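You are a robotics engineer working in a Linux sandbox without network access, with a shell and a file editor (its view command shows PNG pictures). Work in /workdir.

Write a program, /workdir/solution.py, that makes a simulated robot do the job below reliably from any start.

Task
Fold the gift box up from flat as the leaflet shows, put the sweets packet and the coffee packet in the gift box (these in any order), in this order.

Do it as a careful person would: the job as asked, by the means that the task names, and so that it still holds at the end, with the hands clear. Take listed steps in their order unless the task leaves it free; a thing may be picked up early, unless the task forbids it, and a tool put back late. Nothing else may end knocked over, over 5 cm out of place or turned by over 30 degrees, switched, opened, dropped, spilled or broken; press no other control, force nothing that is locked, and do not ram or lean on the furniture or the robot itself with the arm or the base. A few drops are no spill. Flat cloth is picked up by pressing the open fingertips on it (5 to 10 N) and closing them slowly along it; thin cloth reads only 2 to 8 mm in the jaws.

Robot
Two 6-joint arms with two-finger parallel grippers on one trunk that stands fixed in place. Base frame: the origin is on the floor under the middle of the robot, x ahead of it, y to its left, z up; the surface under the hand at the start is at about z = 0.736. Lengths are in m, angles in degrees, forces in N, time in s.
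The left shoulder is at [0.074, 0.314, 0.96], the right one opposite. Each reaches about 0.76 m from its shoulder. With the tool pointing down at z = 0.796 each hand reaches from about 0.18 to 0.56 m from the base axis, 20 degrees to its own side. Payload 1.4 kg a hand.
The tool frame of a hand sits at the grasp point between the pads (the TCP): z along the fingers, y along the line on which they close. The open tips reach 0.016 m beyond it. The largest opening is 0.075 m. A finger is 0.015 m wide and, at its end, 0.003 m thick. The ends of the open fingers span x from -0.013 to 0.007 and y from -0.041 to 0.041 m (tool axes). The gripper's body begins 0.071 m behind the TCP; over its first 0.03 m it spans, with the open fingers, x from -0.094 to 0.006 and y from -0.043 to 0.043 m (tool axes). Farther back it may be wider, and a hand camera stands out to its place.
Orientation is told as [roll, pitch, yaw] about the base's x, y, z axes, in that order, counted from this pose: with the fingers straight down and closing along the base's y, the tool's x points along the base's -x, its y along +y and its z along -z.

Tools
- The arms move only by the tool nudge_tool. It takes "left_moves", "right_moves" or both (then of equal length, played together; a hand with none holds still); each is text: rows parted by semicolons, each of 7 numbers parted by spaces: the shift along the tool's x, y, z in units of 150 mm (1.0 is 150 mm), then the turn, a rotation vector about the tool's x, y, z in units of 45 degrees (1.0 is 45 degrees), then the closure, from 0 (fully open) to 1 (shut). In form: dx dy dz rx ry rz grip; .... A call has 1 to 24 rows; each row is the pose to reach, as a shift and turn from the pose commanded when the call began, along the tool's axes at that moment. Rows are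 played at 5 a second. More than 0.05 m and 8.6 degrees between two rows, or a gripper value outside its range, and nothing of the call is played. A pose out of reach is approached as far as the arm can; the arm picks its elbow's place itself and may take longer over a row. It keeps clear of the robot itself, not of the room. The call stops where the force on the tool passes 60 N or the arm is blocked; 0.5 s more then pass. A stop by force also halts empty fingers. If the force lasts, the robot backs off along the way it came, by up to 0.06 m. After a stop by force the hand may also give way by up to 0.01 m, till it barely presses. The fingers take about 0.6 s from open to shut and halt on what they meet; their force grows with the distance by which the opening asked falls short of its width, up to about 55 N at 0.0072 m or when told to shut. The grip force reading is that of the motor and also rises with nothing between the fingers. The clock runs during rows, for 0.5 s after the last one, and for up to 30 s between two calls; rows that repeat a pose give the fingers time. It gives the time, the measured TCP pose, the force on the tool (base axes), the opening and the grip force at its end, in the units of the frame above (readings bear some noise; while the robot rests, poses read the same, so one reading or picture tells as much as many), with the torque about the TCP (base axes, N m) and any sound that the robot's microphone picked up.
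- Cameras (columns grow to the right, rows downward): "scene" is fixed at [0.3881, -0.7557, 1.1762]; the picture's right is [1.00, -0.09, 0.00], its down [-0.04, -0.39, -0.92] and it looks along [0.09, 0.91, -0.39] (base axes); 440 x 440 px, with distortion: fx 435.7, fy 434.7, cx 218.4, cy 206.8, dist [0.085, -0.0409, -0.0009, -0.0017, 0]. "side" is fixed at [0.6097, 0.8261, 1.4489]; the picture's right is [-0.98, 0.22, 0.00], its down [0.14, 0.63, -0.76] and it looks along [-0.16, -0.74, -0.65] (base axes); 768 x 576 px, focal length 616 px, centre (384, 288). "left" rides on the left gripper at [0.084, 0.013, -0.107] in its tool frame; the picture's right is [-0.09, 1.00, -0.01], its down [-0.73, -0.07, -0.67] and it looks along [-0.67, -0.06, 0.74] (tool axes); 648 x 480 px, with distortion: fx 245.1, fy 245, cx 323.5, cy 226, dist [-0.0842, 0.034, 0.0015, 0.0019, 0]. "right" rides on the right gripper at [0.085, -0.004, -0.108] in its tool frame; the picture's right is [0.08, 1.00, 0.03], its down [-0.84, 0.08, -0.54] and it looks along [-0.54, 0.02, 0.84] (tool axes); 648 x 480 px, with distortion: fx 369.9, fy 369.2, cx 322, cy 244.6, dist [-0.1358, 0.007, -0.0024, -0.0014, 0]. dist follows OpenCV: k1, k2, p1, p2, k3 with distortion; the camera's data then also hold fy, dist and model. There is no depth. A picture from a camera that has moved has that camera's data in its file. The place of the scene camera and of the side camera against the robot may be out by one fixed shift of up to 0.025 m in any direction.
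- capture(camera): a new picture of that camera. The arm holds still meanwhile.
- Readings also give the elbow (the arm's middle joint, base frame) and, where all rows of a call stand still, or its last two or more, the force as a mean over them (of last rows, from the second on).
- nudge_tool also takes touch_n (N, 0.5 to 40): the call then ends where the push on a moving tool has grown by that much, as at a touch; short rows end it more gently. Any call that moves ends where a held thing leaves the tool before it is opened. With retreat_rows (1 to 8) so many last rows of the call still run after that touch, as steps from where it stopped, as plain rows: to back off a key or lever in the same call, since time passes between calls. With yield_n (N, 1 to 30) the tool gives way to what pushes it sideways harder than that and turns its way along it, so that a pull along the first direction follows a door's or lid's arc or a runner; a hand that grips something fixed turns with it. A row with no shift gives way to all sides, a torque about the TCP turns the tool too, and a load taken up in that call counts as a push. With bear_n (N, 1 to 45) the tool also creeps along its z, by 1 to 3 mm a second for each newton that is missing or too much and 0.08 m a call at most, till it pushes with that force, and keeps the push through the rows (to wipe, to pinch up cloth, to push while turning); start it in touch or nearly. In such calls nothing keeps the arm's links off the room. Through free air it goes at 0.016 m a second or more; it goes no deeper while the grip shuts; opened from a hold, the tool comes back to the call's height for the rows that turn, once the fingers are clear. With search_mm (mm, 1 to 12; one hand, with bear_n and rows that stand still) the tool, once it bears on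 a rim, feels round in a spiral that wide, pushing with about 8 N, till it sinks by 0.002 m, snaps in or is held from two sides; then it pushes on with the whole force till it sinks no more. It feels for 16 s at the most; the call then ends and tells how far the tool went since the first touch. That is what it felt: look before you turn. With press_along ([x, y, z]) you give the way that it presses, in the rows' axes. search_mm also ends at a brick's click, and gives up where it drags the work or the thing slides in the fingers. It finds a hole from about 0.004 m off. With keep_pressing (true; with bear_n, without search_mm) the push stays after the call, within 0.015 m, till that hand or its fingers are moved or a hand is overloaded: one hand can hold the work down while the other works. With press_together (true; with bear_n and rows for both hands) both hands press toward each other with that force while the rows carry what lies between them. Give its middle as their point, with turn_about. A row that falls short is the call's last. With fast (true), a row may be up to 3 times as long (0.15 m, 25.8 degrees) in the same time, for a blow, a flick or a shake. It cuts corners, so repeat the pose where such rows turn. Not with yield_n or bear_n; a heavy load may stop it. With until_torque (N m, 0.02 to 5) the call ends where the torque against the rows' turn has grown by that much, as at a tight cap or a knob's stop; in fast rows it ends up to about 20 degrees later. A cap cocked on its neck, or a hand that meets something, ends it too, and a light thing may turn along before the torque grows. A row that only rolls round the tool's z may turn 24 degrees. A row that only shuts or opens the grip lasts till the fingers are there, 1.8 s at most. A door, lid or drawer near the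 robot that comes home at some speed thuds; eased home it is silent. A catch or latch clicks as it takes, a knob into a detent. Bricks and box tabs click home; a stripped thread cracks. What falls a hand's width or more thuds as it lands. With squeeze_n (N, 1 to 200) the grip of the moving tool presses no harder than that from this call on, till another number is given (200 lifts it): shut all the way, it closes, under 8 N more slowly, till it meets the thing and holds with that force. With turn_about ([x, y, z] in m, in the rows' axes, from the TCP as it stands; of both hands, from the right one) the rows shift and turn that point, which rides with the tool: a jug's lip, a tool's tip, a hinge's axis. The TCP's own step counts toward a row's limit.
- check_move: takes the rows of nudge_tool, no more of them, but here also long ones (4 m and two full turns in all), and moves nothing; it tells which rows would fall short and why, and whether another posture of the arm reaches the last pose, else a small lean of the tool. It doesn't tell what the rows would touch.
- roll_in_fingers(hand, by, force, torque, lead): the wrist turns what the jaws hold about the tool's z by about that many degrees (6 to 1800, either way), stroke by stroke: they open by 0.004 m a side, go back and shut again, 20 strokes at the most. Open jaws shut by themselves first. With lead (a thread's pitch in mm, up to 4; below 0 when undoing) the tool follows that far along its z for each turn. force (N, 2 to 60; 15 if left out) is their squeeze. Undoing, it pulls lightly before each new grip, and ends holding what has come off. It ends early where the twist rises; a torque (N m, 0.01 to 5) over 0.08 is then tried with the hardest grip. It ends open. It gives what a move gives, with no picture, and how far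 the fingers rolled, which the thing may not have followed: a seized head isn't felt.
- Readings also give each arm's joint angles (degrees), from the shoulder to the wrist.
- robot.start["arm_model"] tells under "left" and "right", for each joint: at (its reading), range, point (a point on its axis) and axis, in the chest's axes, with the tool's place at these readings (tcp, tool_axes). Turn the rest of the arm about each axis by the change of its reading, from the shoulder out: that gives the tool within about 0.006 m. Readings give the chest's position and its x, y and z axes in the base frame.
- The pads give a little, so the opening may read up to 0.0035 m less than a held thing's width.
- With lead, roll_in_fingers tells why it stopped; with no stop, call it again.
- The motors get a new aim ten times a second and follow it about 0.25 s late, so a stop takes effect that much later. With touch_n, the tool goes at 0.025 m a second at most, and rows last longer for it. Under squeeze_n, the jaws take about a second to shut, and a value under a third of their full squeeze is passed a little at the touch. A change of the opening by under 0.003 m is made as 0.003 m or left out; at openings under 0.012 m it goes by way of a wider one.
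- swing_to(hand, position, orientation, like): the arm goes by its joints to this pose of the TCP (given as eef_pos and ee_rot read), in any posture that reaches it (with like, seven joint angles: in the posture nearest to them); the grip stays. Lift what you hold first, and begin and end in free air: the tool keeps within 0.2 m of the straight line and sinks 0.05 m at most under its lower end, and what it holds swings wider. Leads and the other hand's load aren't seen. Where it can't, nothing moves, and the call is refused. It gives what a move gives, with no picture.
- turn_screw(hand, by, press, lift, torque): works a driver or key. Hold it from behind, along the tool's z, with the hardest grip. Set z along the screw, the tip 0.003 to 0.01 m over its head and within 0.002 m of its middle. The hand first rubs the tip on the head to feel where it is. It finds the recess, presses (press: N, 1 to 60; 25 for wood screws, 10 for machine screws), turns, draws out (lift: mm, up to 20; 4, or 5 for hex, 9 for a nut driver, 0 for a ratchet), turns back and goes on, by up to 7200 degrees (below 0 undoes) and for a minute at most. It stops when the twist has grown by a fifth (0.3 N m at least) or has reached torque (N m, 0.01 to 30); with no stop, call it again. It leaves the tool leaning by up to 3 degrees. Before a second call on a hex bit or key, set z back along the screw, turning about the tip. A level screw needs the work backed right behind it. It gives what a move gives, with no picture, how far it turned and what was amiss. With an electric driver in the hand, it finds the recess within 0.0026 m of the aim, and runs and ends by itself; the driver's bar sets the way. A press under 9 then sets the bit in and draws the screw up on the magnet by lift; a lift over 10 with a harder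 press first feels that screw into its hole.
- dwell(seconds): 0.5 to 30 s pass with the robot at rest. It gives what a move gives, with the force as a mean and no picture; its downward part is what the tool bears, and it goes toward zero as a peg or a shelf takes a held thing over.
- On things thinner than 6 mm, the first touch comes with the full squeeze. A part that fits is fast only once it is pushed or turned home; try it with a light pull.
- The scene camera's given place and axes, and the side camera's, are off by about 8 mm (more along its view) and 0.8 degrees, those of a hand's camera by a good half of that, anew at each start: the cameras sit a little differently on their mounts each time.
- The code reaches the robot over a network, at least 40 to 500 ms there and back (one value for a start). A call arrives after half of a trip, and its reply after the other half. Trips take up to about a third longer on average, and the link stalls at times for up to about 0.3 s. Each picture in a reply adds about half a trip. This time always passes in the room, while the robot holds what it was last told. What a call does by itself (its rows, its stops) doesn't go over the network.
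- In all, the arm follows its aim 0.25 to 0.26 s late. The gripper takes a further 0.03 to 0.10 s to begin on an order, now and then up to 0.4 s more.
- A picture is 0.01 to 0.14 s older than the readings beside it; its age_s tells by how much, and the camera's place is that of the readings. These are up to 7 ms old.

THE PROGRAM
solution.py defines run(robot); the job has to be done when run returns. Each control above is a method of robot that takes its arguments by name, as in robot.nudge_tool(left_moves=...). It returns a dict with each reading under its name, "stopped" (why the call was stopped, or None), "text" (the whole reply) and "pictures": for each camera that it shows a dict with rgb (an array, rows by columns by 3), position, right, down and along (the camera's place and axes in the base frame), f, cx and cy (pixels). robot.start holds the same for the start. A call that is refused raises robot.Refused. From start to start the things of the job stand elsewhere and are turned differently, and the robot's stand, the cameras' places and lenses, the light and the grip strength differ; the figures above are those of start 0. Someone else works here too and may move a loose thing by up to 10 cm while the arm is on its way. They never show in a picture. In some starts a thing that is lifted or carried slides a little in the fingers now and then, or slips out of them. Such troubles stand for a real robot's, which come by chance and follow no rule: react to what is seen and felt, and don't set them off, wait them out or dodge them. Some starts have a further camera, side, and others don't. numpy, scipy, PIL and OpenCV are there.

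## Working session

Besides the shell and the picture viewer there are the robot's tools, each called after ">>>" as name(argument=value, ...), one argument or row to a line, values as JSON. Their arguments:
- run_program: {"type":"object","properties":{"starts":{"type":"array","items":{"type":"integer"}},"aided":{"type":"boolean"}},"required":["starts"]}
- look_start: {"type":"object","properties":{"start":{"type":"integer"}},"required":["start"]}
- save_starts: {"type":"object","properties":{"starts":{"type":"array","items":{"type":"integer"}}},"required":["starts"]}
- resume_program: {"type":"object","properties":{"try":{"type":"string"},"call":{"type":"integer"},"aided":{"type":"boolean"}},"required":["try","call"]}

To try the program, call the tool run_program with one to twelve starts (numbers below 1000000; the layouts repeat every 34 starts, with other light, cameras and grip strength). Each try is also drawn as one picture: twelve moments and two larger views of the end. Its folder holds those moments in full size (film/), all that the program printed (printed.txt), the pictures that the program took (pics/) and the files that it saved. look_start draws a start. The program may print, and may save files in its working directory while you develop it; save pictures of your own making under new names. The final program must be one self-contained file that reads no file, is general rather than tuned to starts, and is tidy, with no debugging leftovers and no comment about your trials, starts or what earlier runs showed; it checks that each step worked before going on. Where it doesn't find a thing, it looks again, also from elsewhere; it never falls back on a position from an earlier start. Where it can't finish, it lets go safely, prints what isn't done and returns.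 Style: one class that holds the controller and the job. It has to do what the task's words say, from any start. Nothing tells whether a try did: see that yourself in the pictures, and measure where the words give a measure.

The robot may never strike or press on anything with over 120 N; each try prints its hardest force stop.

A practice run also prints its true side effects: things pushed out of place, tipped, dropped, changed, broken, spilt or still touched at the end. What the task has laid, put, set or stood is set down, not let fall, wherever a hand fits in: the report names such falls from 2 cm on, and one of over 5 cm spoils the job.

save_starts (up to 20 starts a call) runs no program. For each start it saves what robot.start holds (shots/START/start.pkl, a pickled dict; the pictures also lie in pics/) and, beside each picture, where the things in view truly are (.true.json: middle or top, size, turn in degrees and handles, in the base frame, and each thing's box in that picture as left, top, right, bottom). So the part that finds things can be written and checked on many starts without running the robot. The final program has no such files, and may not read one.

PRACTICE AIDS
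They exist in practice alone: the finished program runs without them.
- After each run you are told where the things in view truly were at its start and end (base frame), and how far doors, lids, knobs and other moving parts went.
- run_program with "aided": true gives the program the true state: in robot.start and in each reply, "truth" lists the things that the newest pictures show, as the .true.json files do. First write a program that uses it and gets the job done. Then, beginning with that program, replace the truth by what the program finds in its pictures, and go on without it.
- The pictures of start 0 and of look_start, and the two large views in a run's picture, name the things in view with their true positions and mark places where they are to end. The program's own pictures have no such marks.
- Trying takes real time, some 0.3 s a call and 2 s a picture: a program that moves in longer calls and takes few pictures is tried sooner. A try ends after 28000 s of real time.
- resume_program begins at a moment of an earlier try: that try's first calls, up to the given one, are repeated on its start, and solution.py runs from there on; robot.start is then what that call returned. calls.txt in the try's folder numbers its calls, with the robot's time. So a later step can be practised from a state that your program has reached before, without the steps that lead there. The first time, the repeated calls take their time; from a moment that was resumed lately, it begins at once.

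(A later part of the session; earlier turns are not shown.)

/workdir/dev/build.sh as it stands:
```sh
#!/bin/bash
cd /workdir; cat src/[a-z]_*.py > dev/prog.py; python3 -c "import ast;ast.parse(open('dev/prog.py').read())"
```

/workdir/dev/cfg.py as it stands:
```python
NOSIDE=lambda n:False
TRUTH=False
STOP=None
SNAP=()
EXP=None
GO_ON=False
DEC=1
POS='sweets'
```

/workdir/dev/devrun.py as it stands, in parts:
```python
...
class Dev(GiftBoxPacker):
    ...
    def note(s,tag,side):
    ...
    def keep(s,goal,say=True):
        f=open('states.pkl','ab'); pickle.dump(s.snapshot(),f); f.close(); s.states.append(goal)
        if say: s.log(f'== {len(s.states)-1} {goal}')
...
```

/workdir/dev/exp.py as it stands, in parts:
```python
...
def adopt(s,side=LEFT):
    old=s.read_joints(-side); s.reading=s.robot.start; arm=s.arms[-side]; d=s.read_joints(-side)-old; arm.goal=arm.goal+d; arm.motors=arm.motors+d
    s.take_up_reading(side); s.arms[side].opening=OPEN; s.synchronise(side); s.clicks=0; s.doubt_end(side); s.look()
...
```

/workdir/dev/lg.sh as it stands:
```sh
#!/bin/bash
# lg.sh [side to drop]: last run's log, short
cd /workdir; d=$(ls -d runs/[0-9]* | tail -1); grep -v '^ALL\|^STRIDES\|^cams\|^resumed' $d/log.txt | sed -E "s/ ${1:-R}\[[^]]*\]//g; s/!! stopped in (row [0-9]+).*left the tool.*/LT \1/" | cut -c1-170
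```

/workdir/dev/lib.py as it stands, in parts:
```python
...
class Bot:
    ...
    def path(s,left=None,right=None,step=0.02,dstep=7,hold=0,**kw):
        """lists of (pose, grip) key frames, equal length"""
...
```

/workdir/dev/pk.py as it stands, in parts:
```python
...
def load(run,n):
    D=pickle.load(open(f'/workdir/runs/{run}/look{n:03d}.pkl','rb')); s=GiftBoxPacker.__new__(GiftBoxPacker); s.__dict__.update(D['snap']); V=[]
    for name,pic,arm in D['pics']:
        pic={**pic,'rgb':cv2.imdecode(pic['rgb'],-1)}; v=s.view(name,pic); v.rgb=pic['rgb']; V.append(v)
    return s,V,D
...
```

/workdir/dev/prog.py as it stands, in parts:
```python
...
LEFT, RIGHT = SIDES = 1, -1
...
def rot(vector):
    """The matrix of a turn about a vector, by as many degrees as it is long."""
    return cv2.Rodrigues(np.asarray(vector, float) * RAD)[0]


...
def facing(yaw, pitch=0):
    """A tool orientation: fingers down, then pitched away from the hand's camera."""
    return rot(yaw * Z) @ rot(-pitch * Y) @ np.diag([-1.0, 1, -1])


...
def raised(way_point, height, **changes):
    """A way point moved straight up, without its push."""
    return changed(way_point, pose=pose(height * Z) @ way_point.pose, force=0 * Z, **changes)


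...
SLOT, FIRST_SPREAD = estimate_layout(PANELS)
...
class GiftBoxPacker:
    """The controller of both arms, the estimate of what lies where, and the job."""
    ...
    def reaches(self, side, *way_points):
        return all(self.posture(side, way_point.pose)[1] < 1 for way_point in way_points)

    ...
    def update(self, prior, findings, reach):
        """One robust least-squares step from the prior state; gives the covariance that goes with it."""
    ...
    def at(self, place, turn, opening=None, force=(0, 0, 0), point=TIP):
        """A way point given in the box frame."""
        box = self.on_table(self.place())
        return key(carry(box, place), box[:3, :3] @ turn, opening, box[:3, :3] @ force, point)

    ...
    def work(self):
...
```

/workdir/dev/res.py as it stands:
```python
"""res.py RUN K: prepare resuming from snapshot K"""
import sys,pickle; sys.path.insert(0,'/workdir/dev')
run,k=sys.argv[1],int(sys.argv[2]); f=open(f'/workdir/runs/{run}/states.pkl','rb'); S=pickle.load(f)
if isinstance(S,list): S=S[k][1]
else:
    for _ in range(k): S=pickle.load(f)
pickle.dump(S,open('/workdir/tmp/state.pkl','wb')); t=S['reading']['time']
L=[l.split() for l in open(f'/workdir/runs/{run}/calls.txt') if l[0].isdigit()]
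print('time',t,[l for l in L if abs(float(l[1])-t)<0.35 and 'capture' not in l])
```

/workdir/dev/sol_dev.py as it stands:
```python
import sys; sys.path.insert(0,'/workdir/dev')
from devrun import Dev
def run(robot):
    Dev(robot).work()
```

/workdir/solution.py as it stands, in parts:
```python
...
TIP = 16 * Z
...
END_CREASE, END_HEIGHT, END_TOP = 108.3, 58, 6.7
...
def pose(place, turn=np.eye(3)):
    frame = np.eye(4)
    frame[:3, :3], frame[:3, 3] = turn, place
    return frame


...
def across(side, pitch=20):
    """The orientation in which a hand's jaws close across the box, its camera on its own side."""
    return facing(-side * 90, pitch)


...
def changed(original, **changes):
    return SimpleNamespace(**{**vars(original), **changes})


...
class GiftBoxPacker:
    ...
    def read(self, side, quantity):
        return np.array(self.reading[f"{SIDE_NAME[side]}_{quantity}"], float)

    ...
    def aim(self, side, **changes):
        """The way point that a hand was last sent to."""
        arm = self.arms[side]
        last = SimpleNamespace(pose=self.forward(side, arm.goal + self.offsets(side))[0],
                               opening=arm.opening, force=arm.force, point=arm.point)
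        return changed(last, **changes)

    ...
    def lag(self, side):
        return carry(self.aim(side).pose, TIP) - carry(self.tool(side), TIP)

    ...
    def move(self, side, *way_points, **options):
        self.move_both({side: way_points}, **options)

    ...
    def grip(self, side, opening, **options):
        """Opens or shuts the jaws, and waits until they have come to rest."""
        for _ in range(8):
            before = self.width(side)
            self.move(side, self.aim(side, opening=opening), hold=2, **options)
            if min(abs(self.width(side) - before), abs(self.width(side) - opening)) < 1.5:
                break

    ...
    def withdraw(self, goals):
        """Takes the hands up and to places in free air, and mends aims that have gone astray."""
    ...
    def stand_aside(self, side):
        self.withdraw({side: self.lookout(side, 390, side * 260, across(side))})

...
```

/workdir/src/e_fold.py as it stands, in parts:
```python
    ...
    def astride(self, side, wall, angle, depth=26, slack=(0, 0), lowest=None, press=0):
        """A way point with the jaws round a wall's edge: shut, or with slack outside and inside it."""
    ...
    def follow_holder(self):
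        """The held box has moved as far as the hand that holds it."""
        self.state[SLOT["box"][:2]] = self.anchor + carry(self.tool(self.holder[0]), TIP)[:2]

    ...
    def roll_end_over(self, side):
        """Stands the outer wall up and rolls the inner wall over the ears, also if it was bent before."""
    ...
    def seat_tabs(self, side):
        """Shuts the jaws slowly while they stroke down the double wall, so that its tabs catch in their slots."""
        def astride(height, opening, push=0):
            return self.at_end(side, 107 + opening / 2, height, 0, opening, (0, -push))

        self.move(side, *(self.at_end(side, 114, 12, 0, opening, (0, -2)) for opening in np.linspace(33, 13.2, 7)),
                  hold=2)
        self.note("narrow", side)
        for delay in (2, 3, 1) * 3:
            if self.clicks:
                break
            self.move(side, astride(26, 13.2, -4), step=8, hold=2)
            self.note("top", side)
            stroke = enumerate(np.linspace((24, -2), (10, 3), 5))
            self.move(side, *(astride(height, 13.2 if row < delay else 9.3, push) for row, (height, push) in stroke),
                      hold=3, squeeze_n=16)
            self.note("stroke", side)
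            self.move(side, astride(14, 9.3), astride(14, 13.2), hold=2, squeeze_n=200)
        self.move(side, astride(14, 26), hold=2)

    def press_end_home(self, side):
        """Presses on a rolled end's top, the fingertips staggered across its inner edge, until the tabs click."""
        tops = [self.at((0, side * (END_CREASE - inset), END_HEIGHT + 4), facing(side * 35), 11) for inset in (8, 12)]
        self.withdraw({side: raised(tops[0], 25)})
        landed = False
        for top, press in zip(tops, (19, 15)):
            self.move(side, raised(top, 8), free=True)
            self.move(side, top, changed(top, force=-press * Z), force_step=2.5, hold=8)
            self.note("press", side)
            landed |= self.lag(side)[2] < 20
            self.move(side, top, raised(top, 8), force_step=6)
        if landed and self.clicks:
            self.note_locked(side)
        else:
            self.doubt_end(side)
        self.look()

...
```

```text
truly, at the start (base frame, m): gift box middle [0.367, -0.139, 0.747], turned -86.0 degrees; sweets packet middle [0.348, 0.305, 0.76], turned -14.0 degrees; gift box inside top [0.371, -0.139, 0.748], turned -86.0 degrees; coffee packet middle [0.245, -0.373, 0.762], turned -18.0 degrees; gift box left front ear middle [0.263, -0.011, 0.747], turned to 0.0 degrees (shut 90.0, open 0.0); gift box left wall top middle [0.355, 0.031, 0.747], turned to 0.0 degrees (shut 90.0, open 0.0); gift box left outer wall middle [0.357, -0.002, 0.747], turned to 0.0 degrees (shut 90.0, open 0.0); gift box left inner wall middle [0.353, 0.062, 0.747], turned to 0.0 degrees (shut 90.0, open 0.0); gift box front wall middle [0.271, -0.145, 0.747], turned to 0.0 degrees (shut 90.0, open 0.0); gift box left back ear middle [0.452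, 0.002, 0.747], turned to 0.0 degrees (shut 90.0, open 0.0); gift box right front ear middle [0.282, -0.28, 0.747], turned to 0.0 degrees (shut 90.0, open 0.0); gift box right outer wall middle [0.376, -0.276, 0.747], turned to 0.0 degrees (shut 90.0, open 0.0); gift box right wall top middle [0.378, -0.308, 0.747], turned to 0.0 degrees (shut 90.0, open 0.0); gift box back wall middle [0.462, -0.133, 0.747], turned to 0.0 degrees (shut 90.0, open 0.0); gift box right inner wall middle [0.38, -0.34, 0.747], turned to 0.0 degrees (shut 90.0, open 0.0); gift box right back ear middle [0.47, -0.267, 0.747], turned to 0.0 degrees (shut 90.0, open 0.0)
truly, at the end (base frame, m): gift box middle [0.381, -0.001, 0.747], turned -90.0 degrees; sweets packet middle [0.383, 0.043, 0.763], turned 0.0 degrees; gift box inside top [0.385, -0.001, 0.748], turned -90.0 degrees; coffee packet middle [0.381, -0.047, 0.765], turned -1.0 degrees; gift box right wall top middle [0.381, -0.107, 0.805], turned to 86.8 degrees (shut 90.0, open 0.0); gift box left wall top middle [0.381, 0.104, 0.805], turned to 91.9 degrees (shut 90.0, open 0.0); gift box left outer wall middle [0.381, 0.107, 0.776], turned to 89.5 degrees (shut 90.0, open 0.0); gift box right outer wall middle [0.381, -0.11, 0.776], turned to 89.5 degrees (shut 90.0, open 0.0); gift box right inner wall middle [0.381, -0.103, 0.777], turned to 92.5 degrees (shut 90.0, open 0.0); gift box left inner wall middle [0.381, 0.1, 0.776], turned to 87.4 degrees (shut 90.0, open 0.0); gift box left front ear middle [0.344, 0.104, 0.775], turned to 89.6 degrees (shut 90.0, open 0.0); gift box right back ear middle [0.418, -0.107, 0.775], turned to 89.6 degrees (shut 90.0, open 0.0); gift box right front ear middle [0.344, -0.106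, 0.775], turned to 89.6 degrees (shut 90.0, open 0.0); gift box left back ear middle [0.418, 0.104, 0.775], turned to 89.6 degrees (shut 90.0, open 0.0); gift box front wall middle [0.315, -0.001, 0.776], turned to 89.4 degrees (shut 90.0, open 0.0); gift box back wall middle [0.448, -0.001, 0.776], turned to 89.2 degrees (shut 90.0, open 0.0)
truly, parts that move: gift box left front ear turns from 90 (shut) to 0 (open) degrees: 0 at the start, -11.1 to 147.8 on the way, 89.6 at the end; gift box left wall top turns from 90 (shut) to 0 (open) degrees: 0 at the start, 0 to 99.3 on the way, 91.9 at the end; gift box left outer wall turns from 90 (shut) to 0 (open) degrees: 0 at the start, 0 to 90.2 on the way, 89.5 at the end; gift box left inner wall turns from 90 (shut) to 0 (open) degrees: 0 at the start, 0 to 104.9 on the way, 87.4 at the end; gift box front wall turns from 90 (shut) to 0 (open) degrees: 0 at the start, 0 to 142.3 on the way, 89.4 at the end; gift box left back ear turns from 90 (shut) to 0 (open) degrees: 0 at the start, 0 to 154.3 on the way, 89.6 at the end; gift box right front ear turns from 90 (shut) to 0 (open) degrees: 0 at the start, -11.1 to 148.9 on the way, 89.6 at the end; gift box right outer wall turns from 90 (shut) to 0 (open) degrees: 0 at the start, 0 to 90.2 on the way, 89.5 at the end
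The box is folded and both packets are in it.

start 227: the program ran to its end; ended at 1008 s after 707 calls; force stops 0; side effects: none; picture: runs/152_start227/film.png
truly, at the start (base frame, m): gift box middle [0.428, 0.075, 0.749], turned 47.0 degrees; sweets packet middle [0.345, 0.299, 0.764], turned 145.0 degrees; gift box inside top [0.425, 0.078, 0.751], turned 47.0 degrees; coffee packet middle [0.441, -0.369, 0.764], turned -11.0 degrees; gift box right back ear middle [0.451, 0.238, 0.749], turned to 0.0 degrees (shut 90.0, open 0.0); gift box back wall middle [0.358, 0.141, 0.749], turned to 0.0 degrees (shut 90.0, open 0.0); gift box left inner wall middle [0.29, -0.072, 0.749], turned to 0.0 degrees (shut 90.0, open 0.0)
truly, at the end (base frame, m): gift box middle [0.395, -0.004, 0.749], turned 89.0 degrees; sweets packet middle [0.387, 0.045, 0.767], turned 178.0 degrees; gift box inside top [0.391, -0.004, 0.751], turned 89.0 degrees; coffee packet middle [0.39, -0.047, 0.767], turned -1.0 degrees; gift box right wall top middle [0.397, 0.102, 0.807], turned to 90.3 degrees (shut 90.0, open 0.0); gift box left wall top middle [0.392, -0.109, 0.807], turned to 89.8 degrees (shut 90.0, open 0.0); gift box right outer wall middle [0.397, 0.105, 0.778], turned to 89.5 degrees (shut 90.0, open 0.0); gift box left outer wall middle [0.392, -0.112, 0.778], turned to 89.5 degrees (shut 90.0, open 0.0); gift box right inner wall middle [0.397, 0.098, 0.779], turned to 89.0 degrees (shut 90.0, open 0.0); gift box left inner wall middle [0.392, -0.105, 0.779], turned to 89.5 degrees (shut 90.0, open 0.0); gift box right back ear middle [0.36, 0.102, 0.777], turned to 89.6 degrees (shut 90.0, open 0.0); gift box left front ear middle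 [0.429, -0.11, 0.777], turned to 89.6 degrees (shut 90.0, open 0.0); gift box right front ear middle [0.434, 0.1, 0.777], turned to 89.6 degrees (shut 90.0, open 0.0); gift box left back ear middle [0.355, -0.108, 0.777], turned to 89.6 degrees (shut 90.0, open 0.0); gift box back wall middle [0.328, -0.002, 0.778], turned to 89.4 degrees (shut 90.0, open 0.0); gift box front wall middle [0.461, -0.005, 0.778], turned to 89.2 degrees (shut 90.0, open 0.0)
truly, parts that move: gift box right back ear turns from 90 (shut) to 0 (open) degrees: 0 at the start, -16.6 to 156.5 on the way, 89.6 at the end; gift box back wall turns from 90 (shut) to 0 (open) degrees: 0 at the start, 0 to 144.6 on the way, 89.4 at the end; gift box left inner wall turns from 90 (shut) to 0 (open) degrees: 0 at the start, 0 to 107 on the way, 89.5 at the end; gift box left front ear turns from 90 (shut) to 0 (open) degrees: 0 at the start, 0 to 158.7 on the way, 89.6 at the end; gift box left wall top turns from 90 (shut) to 0 (open) degrees: 0 at the start, 0 to 98.2 on the way, 89.8 at the end; gift box left outer wall turns from 90 (shut) to 0 (open) degrees: 0 at the start, 0 to 90.5 on the way, 89.5 at the end; gift box left back ear turns from 90 (shut) to 0 (open) degrees: 0 at the start, -16.6 to 149.6 on the way, 89.6 at the end; gift box right outer wall turns from 90 (shut) to 0 (open) degrees: 0 at the start, -0.1 to 90.4 on the way, 89.5 at the end
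The box is folded and both packets are in it.

start 240: the program ran to its end; ended at 2993 s after 1692 calls; force stops 0; side effects: none; picture: runs/152_start240/film.png
truly, at the start (base frame, m): gift box middle [0.471, -0.083, 0.737], turned -72.0 degrees; sweets packet middle [0.425, 0.223, 0.752], turned 111.0 degrees; gift box inside top [0.475, -0.081, 0.739], turned -72.0 degrees; coffee packet middle [0.516, -0.419, 0.752], turned -49.0 degrees; gift box left inner wall middle [0.41, 0.11, 0.737], turned to 0.0 degrees (shut 90.0, open 0.0); gift box right front ear middle [0.422, -0.239, 0.737], turned to 0.0 degrees (shut 90.0, open 0.0); gift box left wall top middle [0.419, 0.079, 0.737], turned to 0.0 degrees (shut 90.0, open 0.0); gift box right inner wall middle [0.532, -0.275, 0.737], turned to 0.0 degrees (shut 90.0, open 0.0)
truly, at the end (base frame, m): gift box middle [0.412, 0.044, 0.737], turned -87.0 degrees; sweets packet middle [0.489, 0.398, 0.752], turned 179.0 degrees; gift box inside top [0.416, 0.044, 0.739], turned -87.0 degrees; coffee packet middle [0.516, -0.419, 0.752], turned -49.0 degrees; gift box right wall top middle [0.42, -0.1, 0.786], turned to 33.5 degrees (shut 90.0, open 0.0); gift box right inner wall middle [0.418, -0.074, 0.8], turned to 73.4 degrees (shut 90.0, open 0.0); gift box left back ear middle [0.459, 0.152, 0.776], turned to 90.0 degrees (shut 90.0, open 0.0); gift box right outer wall middle [0.419, -0.082, 0.76], turned to 51.6 degrees (shut 90.0, open 0.0); gift box right front ear middle [0.378, -0.066, 0.768], turned to 83.6 degrees (shut 90.0, open 0.0); gift box left inner wall middle [0.401, 0.246, 0.737], turned to 0.0 degrees (shut 90.0, open 0.0); gift box right back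 ear middle [0.471, -0.058, 0.776], turned to 89.6 degrees (shut 90.0, open 0.0); gift box left wall top middle [0.402, 0.214, 0.737], turned to 0.1 degrees (shut 90.0, open 0.0); gift box left front ear middle [0.365, 0.152, 0.768], turned to 80.1 degrees (shut 90.0, open 0.0); gift box left outer wall middle [0.404, 0.181, 0.737], turned to -0.0 degrees (shut 90.0, open 0.0); gift box back wall middle [0.492, 0.049, 0.763], turned to 61.8 degrees (shut 90.0, open 0.0); gift box front wall middle [0.342, 0.04, 0.766], turned to 83.6 degrees (shut 90.0, open 0.0)
truly, parts that move: gift box left inner wall turns from 90 (shut) to 0 (open) degrees: 0 at the start, 0 to 0.2 on the way, 0 at the end; gift box right front ear turns from 90 (shut) to 0 (open) degrees: 0 at the start, -25.1 to 145.4 on the way, 83.6 at the end; gift box left wall top turns from 90 (shut) to 0 (open) degrees: 0 at the start, 0 to 0.3 on the way, 0.1 at the end; gift box right inner wall turns from 90 (shut) to 0 (open) degrees: 0 at the start, 0 to 122 on the way, 73.4 at the end; gift box left outer wall turns from 90 (shut) to 0 (open) degrees: 0 at the start, 0 to 2.2 on the way, -0 at the end; gift box left front ear turns from 90 (shut) to 0 (open) degrees: 0 at the start, -25.1 to 141.4 on the way, 80.1 at the end; gift box front wall turns from 90 (shut) to 0 (open) degrees: 0 at the start, 0 to 147.1 on the way, 83.6 at the end; gift box right outer wall turns from 90 (shut) to 0 (open) degrees: 0 at the start, 0 to 90.7 on the way, 51.6 at the end
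Setback with locking the right end: rolling the right end over did not succeed
Setback with locking the right end: rolling the right end over did not succeed
Setback with locking the right end: rolling the right end over did not succeed
Setback with locking the right end: rolling the right end over did not succeed
Stopped: locking the right end did not succeed. Not done: fold ends, pack packets
```

```bash
cd /workdir; ls runs/152_start240/pics | grep png | sed 's/.png//' | tr '\n' ' ' | cut -c600-1500; echo; awk '{printf "%s%s ",$1,substr($4,1,1)}' runs/152_start240/calls.txt | grep -oE '[0-9]+n [0-9]+c' | cut -d n -f1 | tr '\n' ' ' | cut -c1-300
```

```text
e 1259_side 125_right 1260_right 1309_scene 1310_side 1311_right 1359_scene 1360_side 1361_right 1413_scene 1414_side 1415_right 1420_scene 1421_side 1422_left 1423_right 1431_scene 1432_side 1433_right 143_scene 144_side 145_left 146_right 1481_scene 1482_side 1483_right 1533_scene 1534_side 1535_right 1580_scene 1581_side 1582_right 162_scene 1632_scene 1633_side 1634_right 163_side 164_left 165_right 1677_scene 1678_side 1679_right 1730_scene 1731_side 1732_right 1737_scene 1738_side 1739_left 1740_right 182_scene 183_side 184_left 185_right 202_scene 203_side 204_left 205_right 222_scene 223_side 224_left 225_right 241_scene 242_side 243_left 244_right 260_scene 261_side 262_left 263_right 279_scene 280_side 281_left 282_right 298_scene 299_side 300_left 301_right 315_scene 316_side 317_left 318_right 326_scene 327_side 328_left 342_scene 343_side 344_left 352_scene 353_side 354_left 

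3 8 13 18 23 30 60 62 73 84 102 120 137 155 173 191 209 227 245 263 279 290 306 316 322 333 343 349 360 370 376 387 397 403 467 519 567 619 667 721 728 739 793 843 889 939 988 1036 1043 1054 1112 1162 1207 1258 1308 1362 1369 1380 1430 1482 1529 1581 1626 1679 1686 
```

View /workdir/runs/152_start240/film.png

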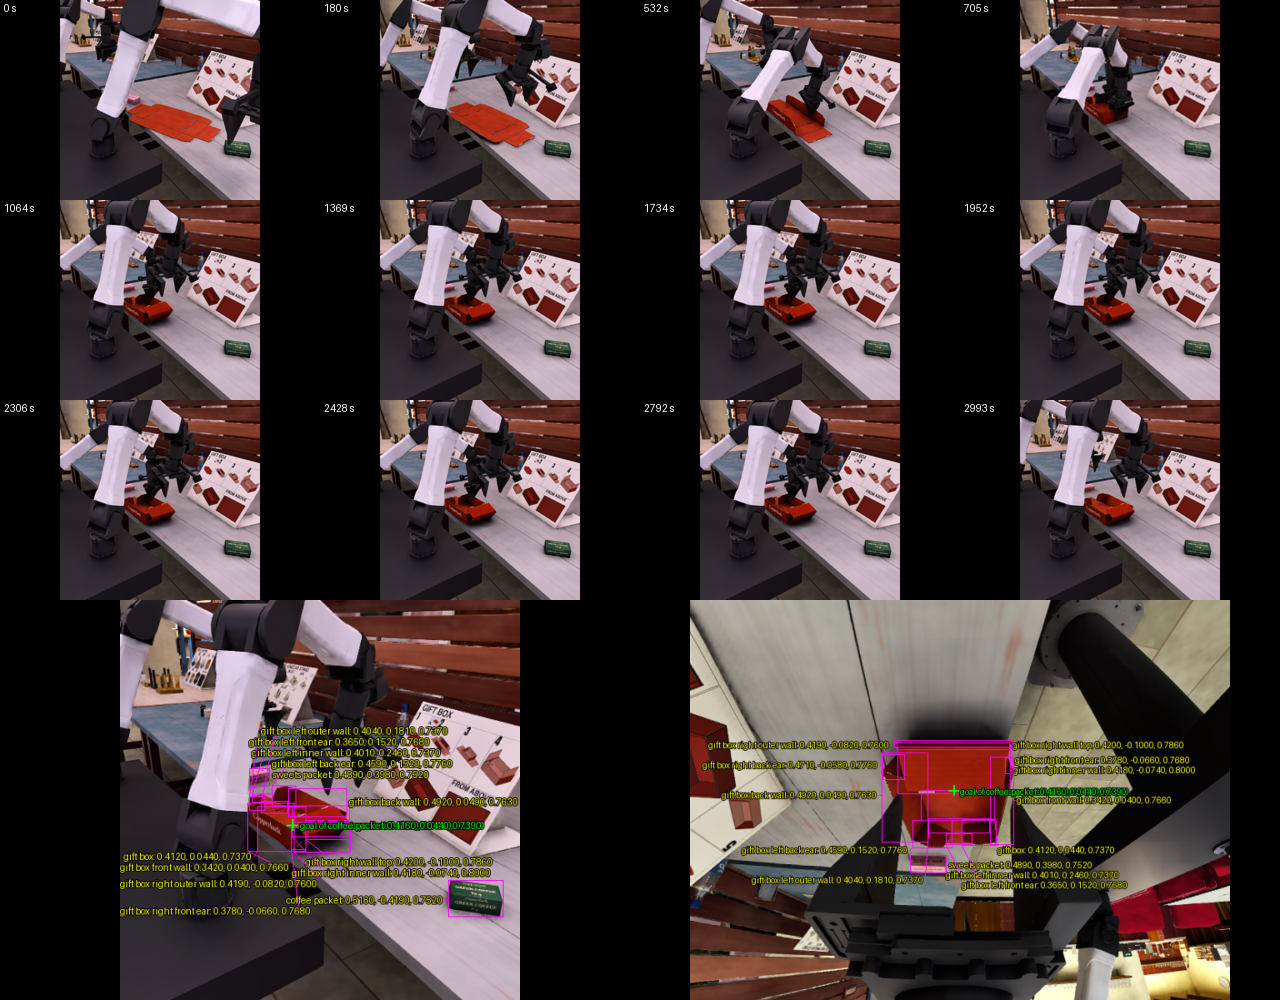

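```bash
cd /workdir && sed -i "s/^STOP=.*/STOP='fold_ends'/" dev/cfg.py; dev/build.sh; cp dev/sol_dev.py solution.py
```

```text
(no output)
```

>>> run_program(
  starts=[240],
  aided=true,
)

```text
start 240: the program ran to its end; ended at 798 s after 504 calls; force stops 0; side effects: none; picture: runs/153_start240/film.png
truly, at the start (base frame, m): gift box middle [0.471, -0.083, 0.737], turned -72.0 degrees; sweets packet middle [0.425, 0.223, 0.752], turned 111.0 degrees; gift box inside top [0.475, -0.081, 0.739], turned -72.0 degrees; coffee packet middle [0.516, -0.419, 0.752], turned -49.0 degrees; gift box left inner wall middle [0.41, 0.11, 0.737], turned to 0.0 degrees (shut 90.0, open 0.0); gift box right front ear middle [0.422, -0.239, 0.737], turned to 0.0 degrees (shut 90.0, open 0.0); gift box left wall top middle [0.419, 0.079, 0.737], turned to 0.0 degrees (shut 90.0, open 0.0); gift box right inner wall middle [0.532, -0.275, 0.737], turned to 0.0 degrees (shut 90.0, open 0.0)
truly, at the end (base frame, m): gift box middle [0.412, -0.012, 0.737], turned -92.0 degrees; sweets packet middle [0.49, 0.398, 0.752], turned 179.0 degrees; gift box inside top [0.416, -0.012, 0.739], turned -92.0 degrees; coffee packet middle [0.516, -0.419, 0.752], turned -49.0 degrees; gift box left wall top middle [0.415, 0.094, 0.795], turned to 86.7 degrees (shut 90.0, open 0.0); gift box right wall top middle [0.408, -0.117, 0.795], turned to 89.9 degrees (shut 90.0, open 0.0); gift box left outer wall middle [0.415, 0.097, 0.766], turned to 89.5 degrees (shut 90.0, open 0.0); gift box left inner wall middle [0.415, 0.09, 0.767], turned to 92.6 degrees (shut 90.0, open 0.0); gift box right outer wall middle [0.408, -0.12, 0.766], turned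 to 89.5 degrees (shut 90.0, open 0.0); gift box left back ear middle [0.452, 0.092, 0.765], turned to 89.6 degrees (shut 90.0, open 0.0); gift box right inner wall middle [0.408, -0.113, 0.767], turned to 89.3 degrees (shut 90.0, open 0.0); gift box left front ear middle [0.378, 0.095, 0.765], turned to 89.6 degrees (shut 90.0, open 0.0); gift box right back ear middle [0.445, -0.118, 0.765], turned to 89.6 degrees (shut 90.0, open 0.0); gift box right front ear middle [0.371, -0.115, 0.765], turned to 89.6 degrees (shut 90.0, open 0.0); gift box back wall middle [0.479, -0.014, 0.766], turned to 88.9 degrees (shut 90.0, open 0.0); gift box front wall middle [0.345, -0.009, 0.766], turned to 89.4 degrees (shut 90.0, open 0.0)
truly, parts that move: gift box left inner wall turns from 90 (shut) to 0 (open) degrees: 0 at the start, 0 to 109.5 on the way, 92.6 at the end; gift box right front ear turns from 90 (shut) to 0 (open) degrees: 0 at the start, -20.9 to 151.7 on the way, 89.6 at the end; gift box left wall top turns from 90 (shut) to 0 (open) degrees: 0 at the start, 0 to 98.8 on the way, 86.7 at the end; gift box right inner wall turns from 90 (shut) to 0 (open) degrees: 0 at the start, 0 to 110.3 on the way, 89.3 at the end; gift box left outer wall turns from 90 (shut) to 0 (open) degrees: 0 at the start, 0 to 90.4 on the way, 89.5 at the end; gift box left front ear turns from 90 (shut) to 0 (open) degrees: 0 at the start, -20.9 to 138.8 on the way, 89.6 at the end; gift box front wall turns from 90 (shut) to 0 (open) degrees: 0 at the start, -0.1 to 145.6 on the way, 89.4 at the end; gift box right outer wall turns from 90 (shut) to 0 (open) degrees: 0 at the start, 0 to 90.5 on the way, 89.5 at the end
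```

```bash
cd /workdir && cp tmp/cand_152.py solution.py; grep edge runs/153_start240/log.txt; dev/lg.sh '[LW]' | sed -n '/locking the right/,$p' | head -42
```

```text
edge 349 offsets [-1.1  0.6 -0.2  2.8  0.8 -1.8] [ 1.2 -0.6  0.7 -1.5 -0.1 -3.6] [1,4,4] [-3,-2,-9]
== 71 locking the right end
== 72 rolling the right end over
look35 544s q0.95 [415,51,-1] R[86,91] err[-5,7,1] z-2
  73[lift] 554s m[-11,6,1] R[87,91|10,5,5] |r [18,-206,20] lag[4,1,8] F[7,-2,-6] w0 g44.9
  74[swung] 558s m[3,1,2] R[87,91|61.5,6,5] |r [38,-145,81] lag[-2,4,7] F[8,-3,-4] w0 g45.3
  75[back] 562s m[0,3,1] R[87,91|36.5,2,1] |r [23,-157,18] lag[-3,-1,-1] F[-1,-2,3] w0 g45.3
  76[upright] 567s m[1,4,1] R[90,91|90.1,1,1] |r [23,-104,44] lag[-1,-3,0] F[1,-4,-4] w0 g45.3
  77[rolled] 579s m[1,0,1] R[89,90|88.6,95.0,36.9] |r [-5,-75,36] lag[-4,2,-1] F[-2,1,4] w46 g0.3
  78[deep] 582s m[1,2,1] R[90,90|89.1,96.9,55.2] |r [-7,-106,13] lag[-1,-4,1] F[2,0,5] w36 g1.6
   LT row 9
  79[narrow] 586s m[2,2,1] R[90,90|89.7,70.5,106.7] |r [-3,-110,10] lag[-5,-4,2] F[7,6,-1] w12 g3.8
  80[top] 587s m[0,-6,1] tilt2 R[90,90|89.7,70.5,106.8] |r [-7,-116,23] lag[-1,3,3] F[1,1,-7] w12 g4.8
  81[stroke] 589s m[3,-3,1] R[90,90|89.7,70.5,106.9] |r [-4,-111,13] lag[-4,-1,-3] F[0,-1,6] w11 g14.9
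  82[top] 593s m[3,-4,1] R[90,90|89.7,70.0,107.3] |r [-6,-112,34] lag[-2,-2,-8] F[0,0,-3] w13 g0.0
   LT row 8
  83[stroke] 596s m[3,-3,1] R[90,90|89.9,70.4,109.7] |r [-4,-112,24] lag[-4,0,-14] F[-4,-4,13] w9 g55.7
  84[top] 600s m[2,-5,0] tilt1 R[90,90|89.6,70.1,105.7] |r [-8,-115,29] lag[0,2,-3] F[-1,0,-5] w13 g0.5
   LT row 5
  85[stroke] 603s m[2,-4,1] R[90,90|90.2,69.8,110.3] |r [-8,-113,24] lag[0,1,-14] F[2,0,12] w9 g53.5
  86[top] 606s m[0,-6,0] tilt2 R[90,90|89.6,70.6,105.1] |r [-9,-114,25] lag[1,0,1] F[3,1,-6] w13 g3.2
   LT row 6
  87[stroke] 609s m[1,-5,1] tilt1 R[90,90|90.2,69.9,110.2] |r [-7,-114,18] lag[-1,2,-8] F[-2,-1,8] w9 g53.7
  88[top] 612s m[1,-5,1] tilt1 R[90,90|89.8,69.5,109.0] |r [-7,-113,31] lag[-1,0,-5] F[0,-1,-4] w14 g0.0
   LT row 8
   LT row 1
  89[stroke] 618s m[2,-4,1] R[90,90|90.1,75.9,104.4] |r [-5,-113,6] lag[-3,1,4] F[-1,-2,4] w9 g4.0
  90[top] 621s m[1,-4,1] R[90,90|89.7,76.2,102.8] |r [-8,-113,31] lag[0,-1,-5] F[0,-1,-4] w14 g0.3
   !! heard: click, click
   LT row 8
  91[stroke] 625s m[2,-5,1] R[90,90|90.1,79.9,100.5] |r [-6,-114,15] lag[-2,2,-5] F[-1,-1,8] w9 g58.7
look36 633s q0.94 [415,52,0] R[82,91|88.0,44.3,98.6] err[-4,7,1] z-2 TRUE R[90,90|89.6,79.6,99.6]
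  92[press] 645s m[0,0,0] R[90,90|89.6,91.2,89.2] |r [2,-100,61] lag[-2,0,1] F[0,0,22] w11 g0.0
  93[press] 651s m[0,0,0] R[90,90|89.6,90.8,89.2] |r [3,-97,61] lag[-3,1,1] F[-1,0,18] w11 g0.0
look37 659s q0.92 [415,52,0] R[89,89|88.8,83.0,96.0] err[-4,7,1] z-2 TRUE R[90,90|89.5,90.1,89.2]
== 94 locking the left end
== 95 rolling the left end over
look38 664s q0.88 [414,8,1] R[89,89|88.7,83.0,96.0] err[-3,6,2] z-2 TRUE R[90,90|89.5,90.1,89.2]
look39 670s q0.94 [414,10,0] R[89,89|88.4,82.9,96.0] err[-3,8,1] z-2 TRUE R[90,90|89.5,90.1,89.2]
  96[pinched] 679s m[-1,0,-1] R[90,90|89.5,90.1,89.2] |r [68,-59,28] lag[-1,-1,6] F[10,4,0] w2 g59.0
look40 684s q0.94 [416,-51,0] R[89,89|88.4,82.7,96.0] err[-2,8,1] z-1 TRUE R[90,90|89.5,90.0,89.2]
  97[lift] 694s m[-11,-3,0] tilt1 R[90,90|89.5,90.0,89.3] |l [20,205,21] lag[2,0,7] F[8,2,-6] w0 g45.4
  98[swung] 698s m[-3,2,0] tilt1 R[90,90|89.5,90.0,89.3] |l [32,137,80] lag[-3,-3,8] F[8,2,-4] w0 g45.2
```

```bash
cd /workdir
python dev/res.py 153_start240 72; sed -n '666,672p' runs/152_start240/calls.txt; cat > tmp/r.py <<'EOF'
import sys,pickle; sys.path.insert(0,'/workdir/dev')
from prog import *
s=GiftBoxPacker.__new__(GiftBoxPacker); s.__dict__.update(pickle.load(open('/workdir/tmp/state.pkl','rb')))
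for side in SIDES:
  for x in (390,450):
    s.state[SLOT['box']]=x,-side*50,0
    o=[f"A{p}:{int(s.reaches(side,s.at((-35,side*107,14),facing(0,p))))}" for p in (25,35,45)]
    for p in (20,35,45):
      for dy in (-20,0,20):
        for r in (0,12):
          w=s.at((48,side*103,62),rot(r*Y)@facing(side*(90+dy),p))
          o.append(f"B{p},{dy},{r}:{int(s.reaches(-side,w,raised(w,30)))}")
    print(side,x,*o)
EOF
python tmp/r.py
```

```text
time 537.3 [['358', '537.3', 's', 'nudge_tool']]
666 1146.5 s nudge_tool
667 1150.3 s nudge_tool
668 1150.5 s capture
669 1150.7 s capture
670 1150.9 s capture
671 1156.8 s nudge_tool
672 1158.2 s nudge_tool
1 390 A25:1 A35:1 A45:1 B20,-20,0:1 B20,-20,12:1 B20,0,0:1 B20,0,12:0 B20,20,0:1 B20,20,12:0 B35,-20,0:1 B35,-20,12:1 B35,0,0:1 B35,0,12:1 B35,20,0:1 B35,20,12:1 B45,-20,0:1 B45,-20,12:1 B45,0,0:1 B45,0,12:1 B45,20,0:1 B45,20,12:1
1 450 A25:1 A35:1 A45:1 B20,-20,0:1 B20,-20,12:0 B20,0,0:0 B20,0,12:0 B20,20,0:0 B20,20,12:0 B35,-20,0:1 B35,-20,12:1 B35,0,0:1 B35,0,12:0 B35,20,0:0 B35,20,12:0 B45,-20,0:1 B45,-20,12:1 B45,0,0:1 B45,0,12:1 B45,20,0:1 B45,20,12:0
-1 390 A25:1 A35:1 A45:1 B20,-20,0:1 B20,-20,12:1 B20,0,0:1 B20,0,12:0 B20,20,0:1 B20,20,12:0 B35,-20,0:1 B35,-20,12:1 B35,0,0:1 B35,0,12:1 B35,20,0:1 B35,20,12:1 B45,-20,0:1 B45,-20,12:1 B45,0,0:1 B45,0,12:1 B45,20,0:1 B45,20,12:1
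-1 450 A25:1 A35:1 A45:1 B20,-20,0:1 B20,-20,12:0 B20,0,0:0 B20,0,12:0 B20,20,0:0 B20,20,12:0 B35,-20,0:1 B35,-20,12:1 B35,0,0:1 B35,0,12:0 B35,20,0:0 B35,20,12:0 B45,-20,0:1 B45,-20,12:1 B45,0,0:1 B45,0,12:1 B45,20,0:1 B45,20,12:0
```

```bash
cd /workdir && python - <<'EOF'
p='src/e_fold.py'
s=open(p).read()
old='''        self.move(side, astride(14, 26), hold=2)

'''
new='''        if not self.clicks:
            self.seat_tabs_with_both_hands(side)
        self.move(side, self.aim(side, pose=pose(side * Y) @ self.aim(side).pose, opening=26), hold=2)

    def seat_tabs_with_both_hands(self, side):
        """One hand works the inner wall to and fro across the slots, while the other presses on its top."""
        def nipping(opening):
            return self.at((-36, side * 107, 14), facing(0, 30), opening)

        self.move(side, nipping(15), step=6, turn_step=4)
        self.holder = None
        self.grip(-side, 30)
        for inset in (6, 10, 2, 14):
            top = self.at((46, side * (END_CREASE - inset), END_HEIGHT + 4), across(-side, 45), 0, point=TIP + 6 * X)
            self.withdraw({-side: raised(top, 25)})
            self.move(-side, raised(top, 8), free=True)
            self.move(-side, top, changed(top, force=-11 * Z), force_step=2.5, hold=2)
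            self.note("press", -side)
            for opening in (9.3, 13.2, 9.3, 13.2):
                self.move(side, nipping(opening), hold=4)
                self.note("nip", side)
            self.move(-side, top, raised(top, 12), force_step=6)
            if self.clicks:
                break
        self.stand_aside(-side)

'''
assert old in s
s=s.replace(old,new).replace('self.aim(side, pose=pose(side * Y) @ self.aim(side).pose, opening=26)','self.aim(side, opening=26)').replace('for delay in (2, 3, 1) * 3:','for delay in (2, 3, 1) * 2:')
open(p,'w').write(s)
EOF
cat >> dev/exp.py <<'EOF'
def both(s,side=RIGHT):
    adopt(s,side); s.keep('adopted'); s.roll_end_over(side); s.keep('end')
EOF
sed -i "s/^EXP=.*/EXP='both'/" dev/cfg.py; dev/build.sh; cp dev/sol_dev.py solution.py
```

```text
(no output)
```

>>> resume_program(
  try="152_start240",
  call=667,
  aided=true,
)

```text
start 240: the program ran to its end; ended at 1265 s after 66 calls; force stops 0; side effects: none; picture: runs/154_start240/film.png
truly, at the start (base frame, m): gift box middle [0.471, -0.083, 0.737], turned -72.0 degrees; sweets packet middle [0.425, 0.223, 0.752], turned 111.0 degrees; gift box inside top [0.475, -0.081, 0.739], turned -72.0 degrees; coffee packet middle [0.516, -0.419, 0.752], turned -49.0 degrees; gift box left inner wall middle [0.41, 0.11, 0.737], turned to 0.0 degrees (shut 90.0, open 0.0); gift box right front ear middle [0.422, -0.239, 0.737], turned to 0.0 degrees (shut 90.0, open 0.0); gift box left wall top middle [0.419, 0.079, 0.737], turned to 0.0 degrees (shut 90.0, open 0.0); gift box right inner wall middle [0.532, -0.275, 0.737], turned to 0.0 degrees (shut 90.0, open 0.0)
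truly, at the end (base frame, m): gift box middle [0.411, 0.05, 0.737], turned -93.0 degrees; sweets packet middle [0.489, 0.398, 0.752], turned 179.0 degrees; gift box inside top [0.415, 0.049, 0.739], turned -93.0 degrees; coffee packet middle [0.516, -0.419, 0.752], turned -49.0 degrees; gift box right inner wall middle [0.405, -0.069, 0.801], turned to 72.0 degrees (shut 90.0, open 0.0); gift box right wall top middle [0.404, -0.095, 0.786], turned to 31.6 degrees (shut 90.0, open 0.0); gift box right front ear middle [0.365, -0.057, 0.768], turned to 83.7 degrees (shut 90.0, open 0.0); gift box right outer wall middle [0.405, -0.077, 0.76], turned to 51.9 degrees (shut 90.0, open 0.0); gift box back wall middle [0.491, 0.046, 0.763], turned to 61.8 degrees (shut 90.0, open 0.0); gift box right back ear middle [0.459, -0.061, 0.776], turned to 83.2 degrees (shut 90.0, open 0.0); gift box left back ear middle [0.469, 0.152, 0.776], turned to 90.0 degrees (shut 90.0, open 0.0); gift box front wall middle [0.341, 0.053, 0.766], turned to 83.6 degrees (shut 90.0, open 0.0); gift box left front ear middle [0.375, 0.161, 0.768], turned to 80.3 degrees (shut 90.0, open 0.0); gift box left outer wall middle [0.417, 0.187, 0.737], turned to 0.6 degrees (shut 90.0, open 0.0); gift box left wall top middle [0.419, 0.219, 0.738], turned to 0.7 degrees (shut 90.0, open 0.0); gift box left inner wall middle [0.42, 0.251, 0.739], turned to 0.6 degrees (shut 90.0, open 0.0)
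truly, parts that move: gift box left inner wall turns from 90 (shut) to 0 (open) degrees: 0 at the start, 0 to 0.6 on the way, 0.6 at the end; gift box right front ear turns from 90 (shut) to 0 (open) degrees: 0 at the start, -25.1 to 145.4 on the way, 83.7 at the end; gift box left wall top turns from 90 (shut) to 0 (open) degrees: 0 at the start, 0 to 0.7 on the way, 0.7 at the end; gift box right inner wall turns from 90 (shut) to 0 (open) degrees: 0 at the start, 0 to 121.7 on the way, 72 at the end; gift box left outer wall turns from 90 (shut) to 0 (open) degrees: 0 at the start, 0 to 2.2 on the way, 0.6 at the end; gift box left front ear turns from 90 (shut) to 0 (open) degrees: 0 at the start, -25.1 to 141.4 on the way, 80.3 at the end; gift box front wall turns from 90 (shut) to 0 (open) degrees: 0 at the start, 0 to 147.1 on the way, 83.6 at the end; gift box right outer wall turns from 90 (shut) to 0 (open) degrees: 0 at the start, 0 to 90.7 on the way, 51.9 at the end
```

```bash
cd /workdir && cp tmp/cand_152.py solution.py; dev/lg.sh '[L]' | grep -v '\[top\]\|LT row' | head -48
```

```text
look35 1153s q0.86 [417,53,-1] W[83,85] R[84,90|56.3,-6,104.8] err[-3,7,1] z-2 TRUE W[84,87] R[84,90|52.0,33.6,73.0]
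== 0 adopted
  1[rolled] 1169s m[0,0,-1] tilt2 W[83,87] R[90,90|89.3,47.4,112.9] |r [-10,-113,19] lag[-1,-6,1] F[-8,-4,2] w26 g0.4
  2[deep] 1171s m[0,2,-1] tilt2 W[83,87] R[89,90|88.2,46.6,103.5] |r [-8,-108,11] lag[1,-1,3] F[-7,-6,0] w36 g0.1
  3[narrow] 1174s m[-1,2,0] tilt2 W[83,87] R[90,90|90.4,54.9,121.0] |r [-5,-110,8] lag[-3,-4,4] F[5,6,-2] w12 g2.3
  5[stroke] 1177s m[0,1,0] tilt2 W[83,87] R[90,90|90.4,59.2,119.8] |r [-5,-108,9] lag[-3,-4,1] F[-2,0,5] w10 g1.8
  7[stroke] 1189s m[-4,-1,1] tilt2 W[83,86] R[90,90|90.4,60.3,119.1] |r [-6,-110,8] lag[-2,-2,2] F[-1,0,4] w9 g2.2
  9[stroke] 1194s m[-11,0,1] tilt1 W[83,85] R[90,90|90.4,58.7,120.0] |r [-8,-108,6] lag[0,-3,4] F[0,-1,4] w10 g4.0
  11[stroke] 1203s m[-14,1,1] tilt1 W[83,85] R[90,90|90.4,59.7,119.3] |r [-6,-110,6] lag[-2,-1,4] F[3,3,6] w10 g3.1
  13[stroke] 1210s m[-16,1,1] tilt1 W[83,85] R[90,90|90.4,58.4,119.1] |r [-5,-110,6] lag[-3,-1,4] F[0,2,4] w13 g0.2
  15[stroke] 1220s m[-18,1,1] W[84,85] R[90,90|90.4,59.4,119.3] |r [-6,-109,6] lag[-2,-3,4] F[1,1,2] w10 g9.5
  16[press] 1231s m[-19,-1,0] W[84,83] R[90,90|90.3,55.2,119.6] |l [27,-77,14] lag[18,-25,48] F[0,-1,3] w0 g44.8
  17[nip] 1233s m[-19,-1,1] W[84,83] R[90,90|90.2,57.5,118.0] |r [-32,-107,14] lag[-4,0,0] F[3,6,0] w13 g1.2
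  18[nip] 1235s m[-19,-2,1] W[84,83] R[90,90|90.2,56.7,118.4] |r [-35,-105,14] lag[-1,-2,0] F[2,2,-4] w13 g0.8
  19[nip] 1238s m[-19,-1,0] W[84,83] R[90,90|90.4,60.3,119.2] |r [-35,-106,13] lag[-1,-1,1] F[2,2,-2] w9 g3.1
  20[nip] 1239s m[-20,-3,1] W[84,83] R[90,90|90.2,57.2,118.1] |r [-35,-108,13] lag[-1,1,1] F[2,3,-4] w13 g0.9
  21[press] 1246s m[-19,-4,0] W[84,83] R[90,90|90.2,57.0,118.5] |l [24,-70,8] lag[21,-28,55] F[-1,1,3] w0 g45.3
  22[nip] 1248s m[-18,-3,0] W[84,83] R[90,90|90.4,60.3,119.2] |r [-38,-107,13] lag[2,0,1] F[3,2,-5] w9 g4.0
  23[nip] 1250s m[-19,-5,0] W[84,83] R[90,90|90.2,57.5,117.9] |r [-37,-109,12] lag[1,2,2] F[2,3,0] w14 g1.4
   !! right hand out of reach, approached as far as the arm can: row 1 (row 1: the arm would meet the other arm; short by 0.004 m and 1.0 degrees)
GAVE UP the robot is in its own way
   !! left hand out of reach, approached as far as the arm can: row 10 (row 10: the arm would meet the other arm; short by 0.005 m and 0.0 degrees)
PRINT While letting go: the robot is in its own way
time 1265 real 192 cpu 4
```

```bash
cd /workdir && python - <<'EOF'
import re
p='src/e_fold.py'
s=open(p).read()
a=s.index('    def seat_tabs_with_both_hands'); b=s.index('    def press_end_home')
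s=s[:a]+'''    def seat_tabs_with_both_hands(self, side):
        """One hand works the inner wall to and fro across the slots, while the other presses on its top."""
        def nipping(opening):
            return self.at((-40, side * 106, 14), facing(0, 33), opening)

        self.follow_holder()
        self.move(side, nipping(15), step=6, turn_step=4)
        self.holder = None
        self.grip(-side, 30)
        for inset in (4, 1, 7, -2, 10):
            top = self.at((48, side * (END_CREASE - inset), END_HEIGHT + 6), across(-side, 45), 0, point=TIP + 6 * X)
            self.withdraw({-side: raised(top, 25)})
            self.move(-side, raised(top, 8), free=True)
            self.move(-side, top, changed(top, force=-10 * Z), force_step=2, hold=2)
            self.note("press", -side)
            for opening in (9.3, 13.2) * 3:
                if self.lag(-side)[2] < 15 and not self.clicks:
                    self.move(side, nipping(opening), hold=5)
                    self.note("nip", side)
            self.move(-side, top, raised(top, 12), force_step=4)
            if self.clicks:
                break
        self.stand_aside(-side)

'''+s[b:]
open(p,'w').write(s)
EOF
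dev/build.sh; cp dev/sol_dev.py solution.py
```

```text
(no output)
```

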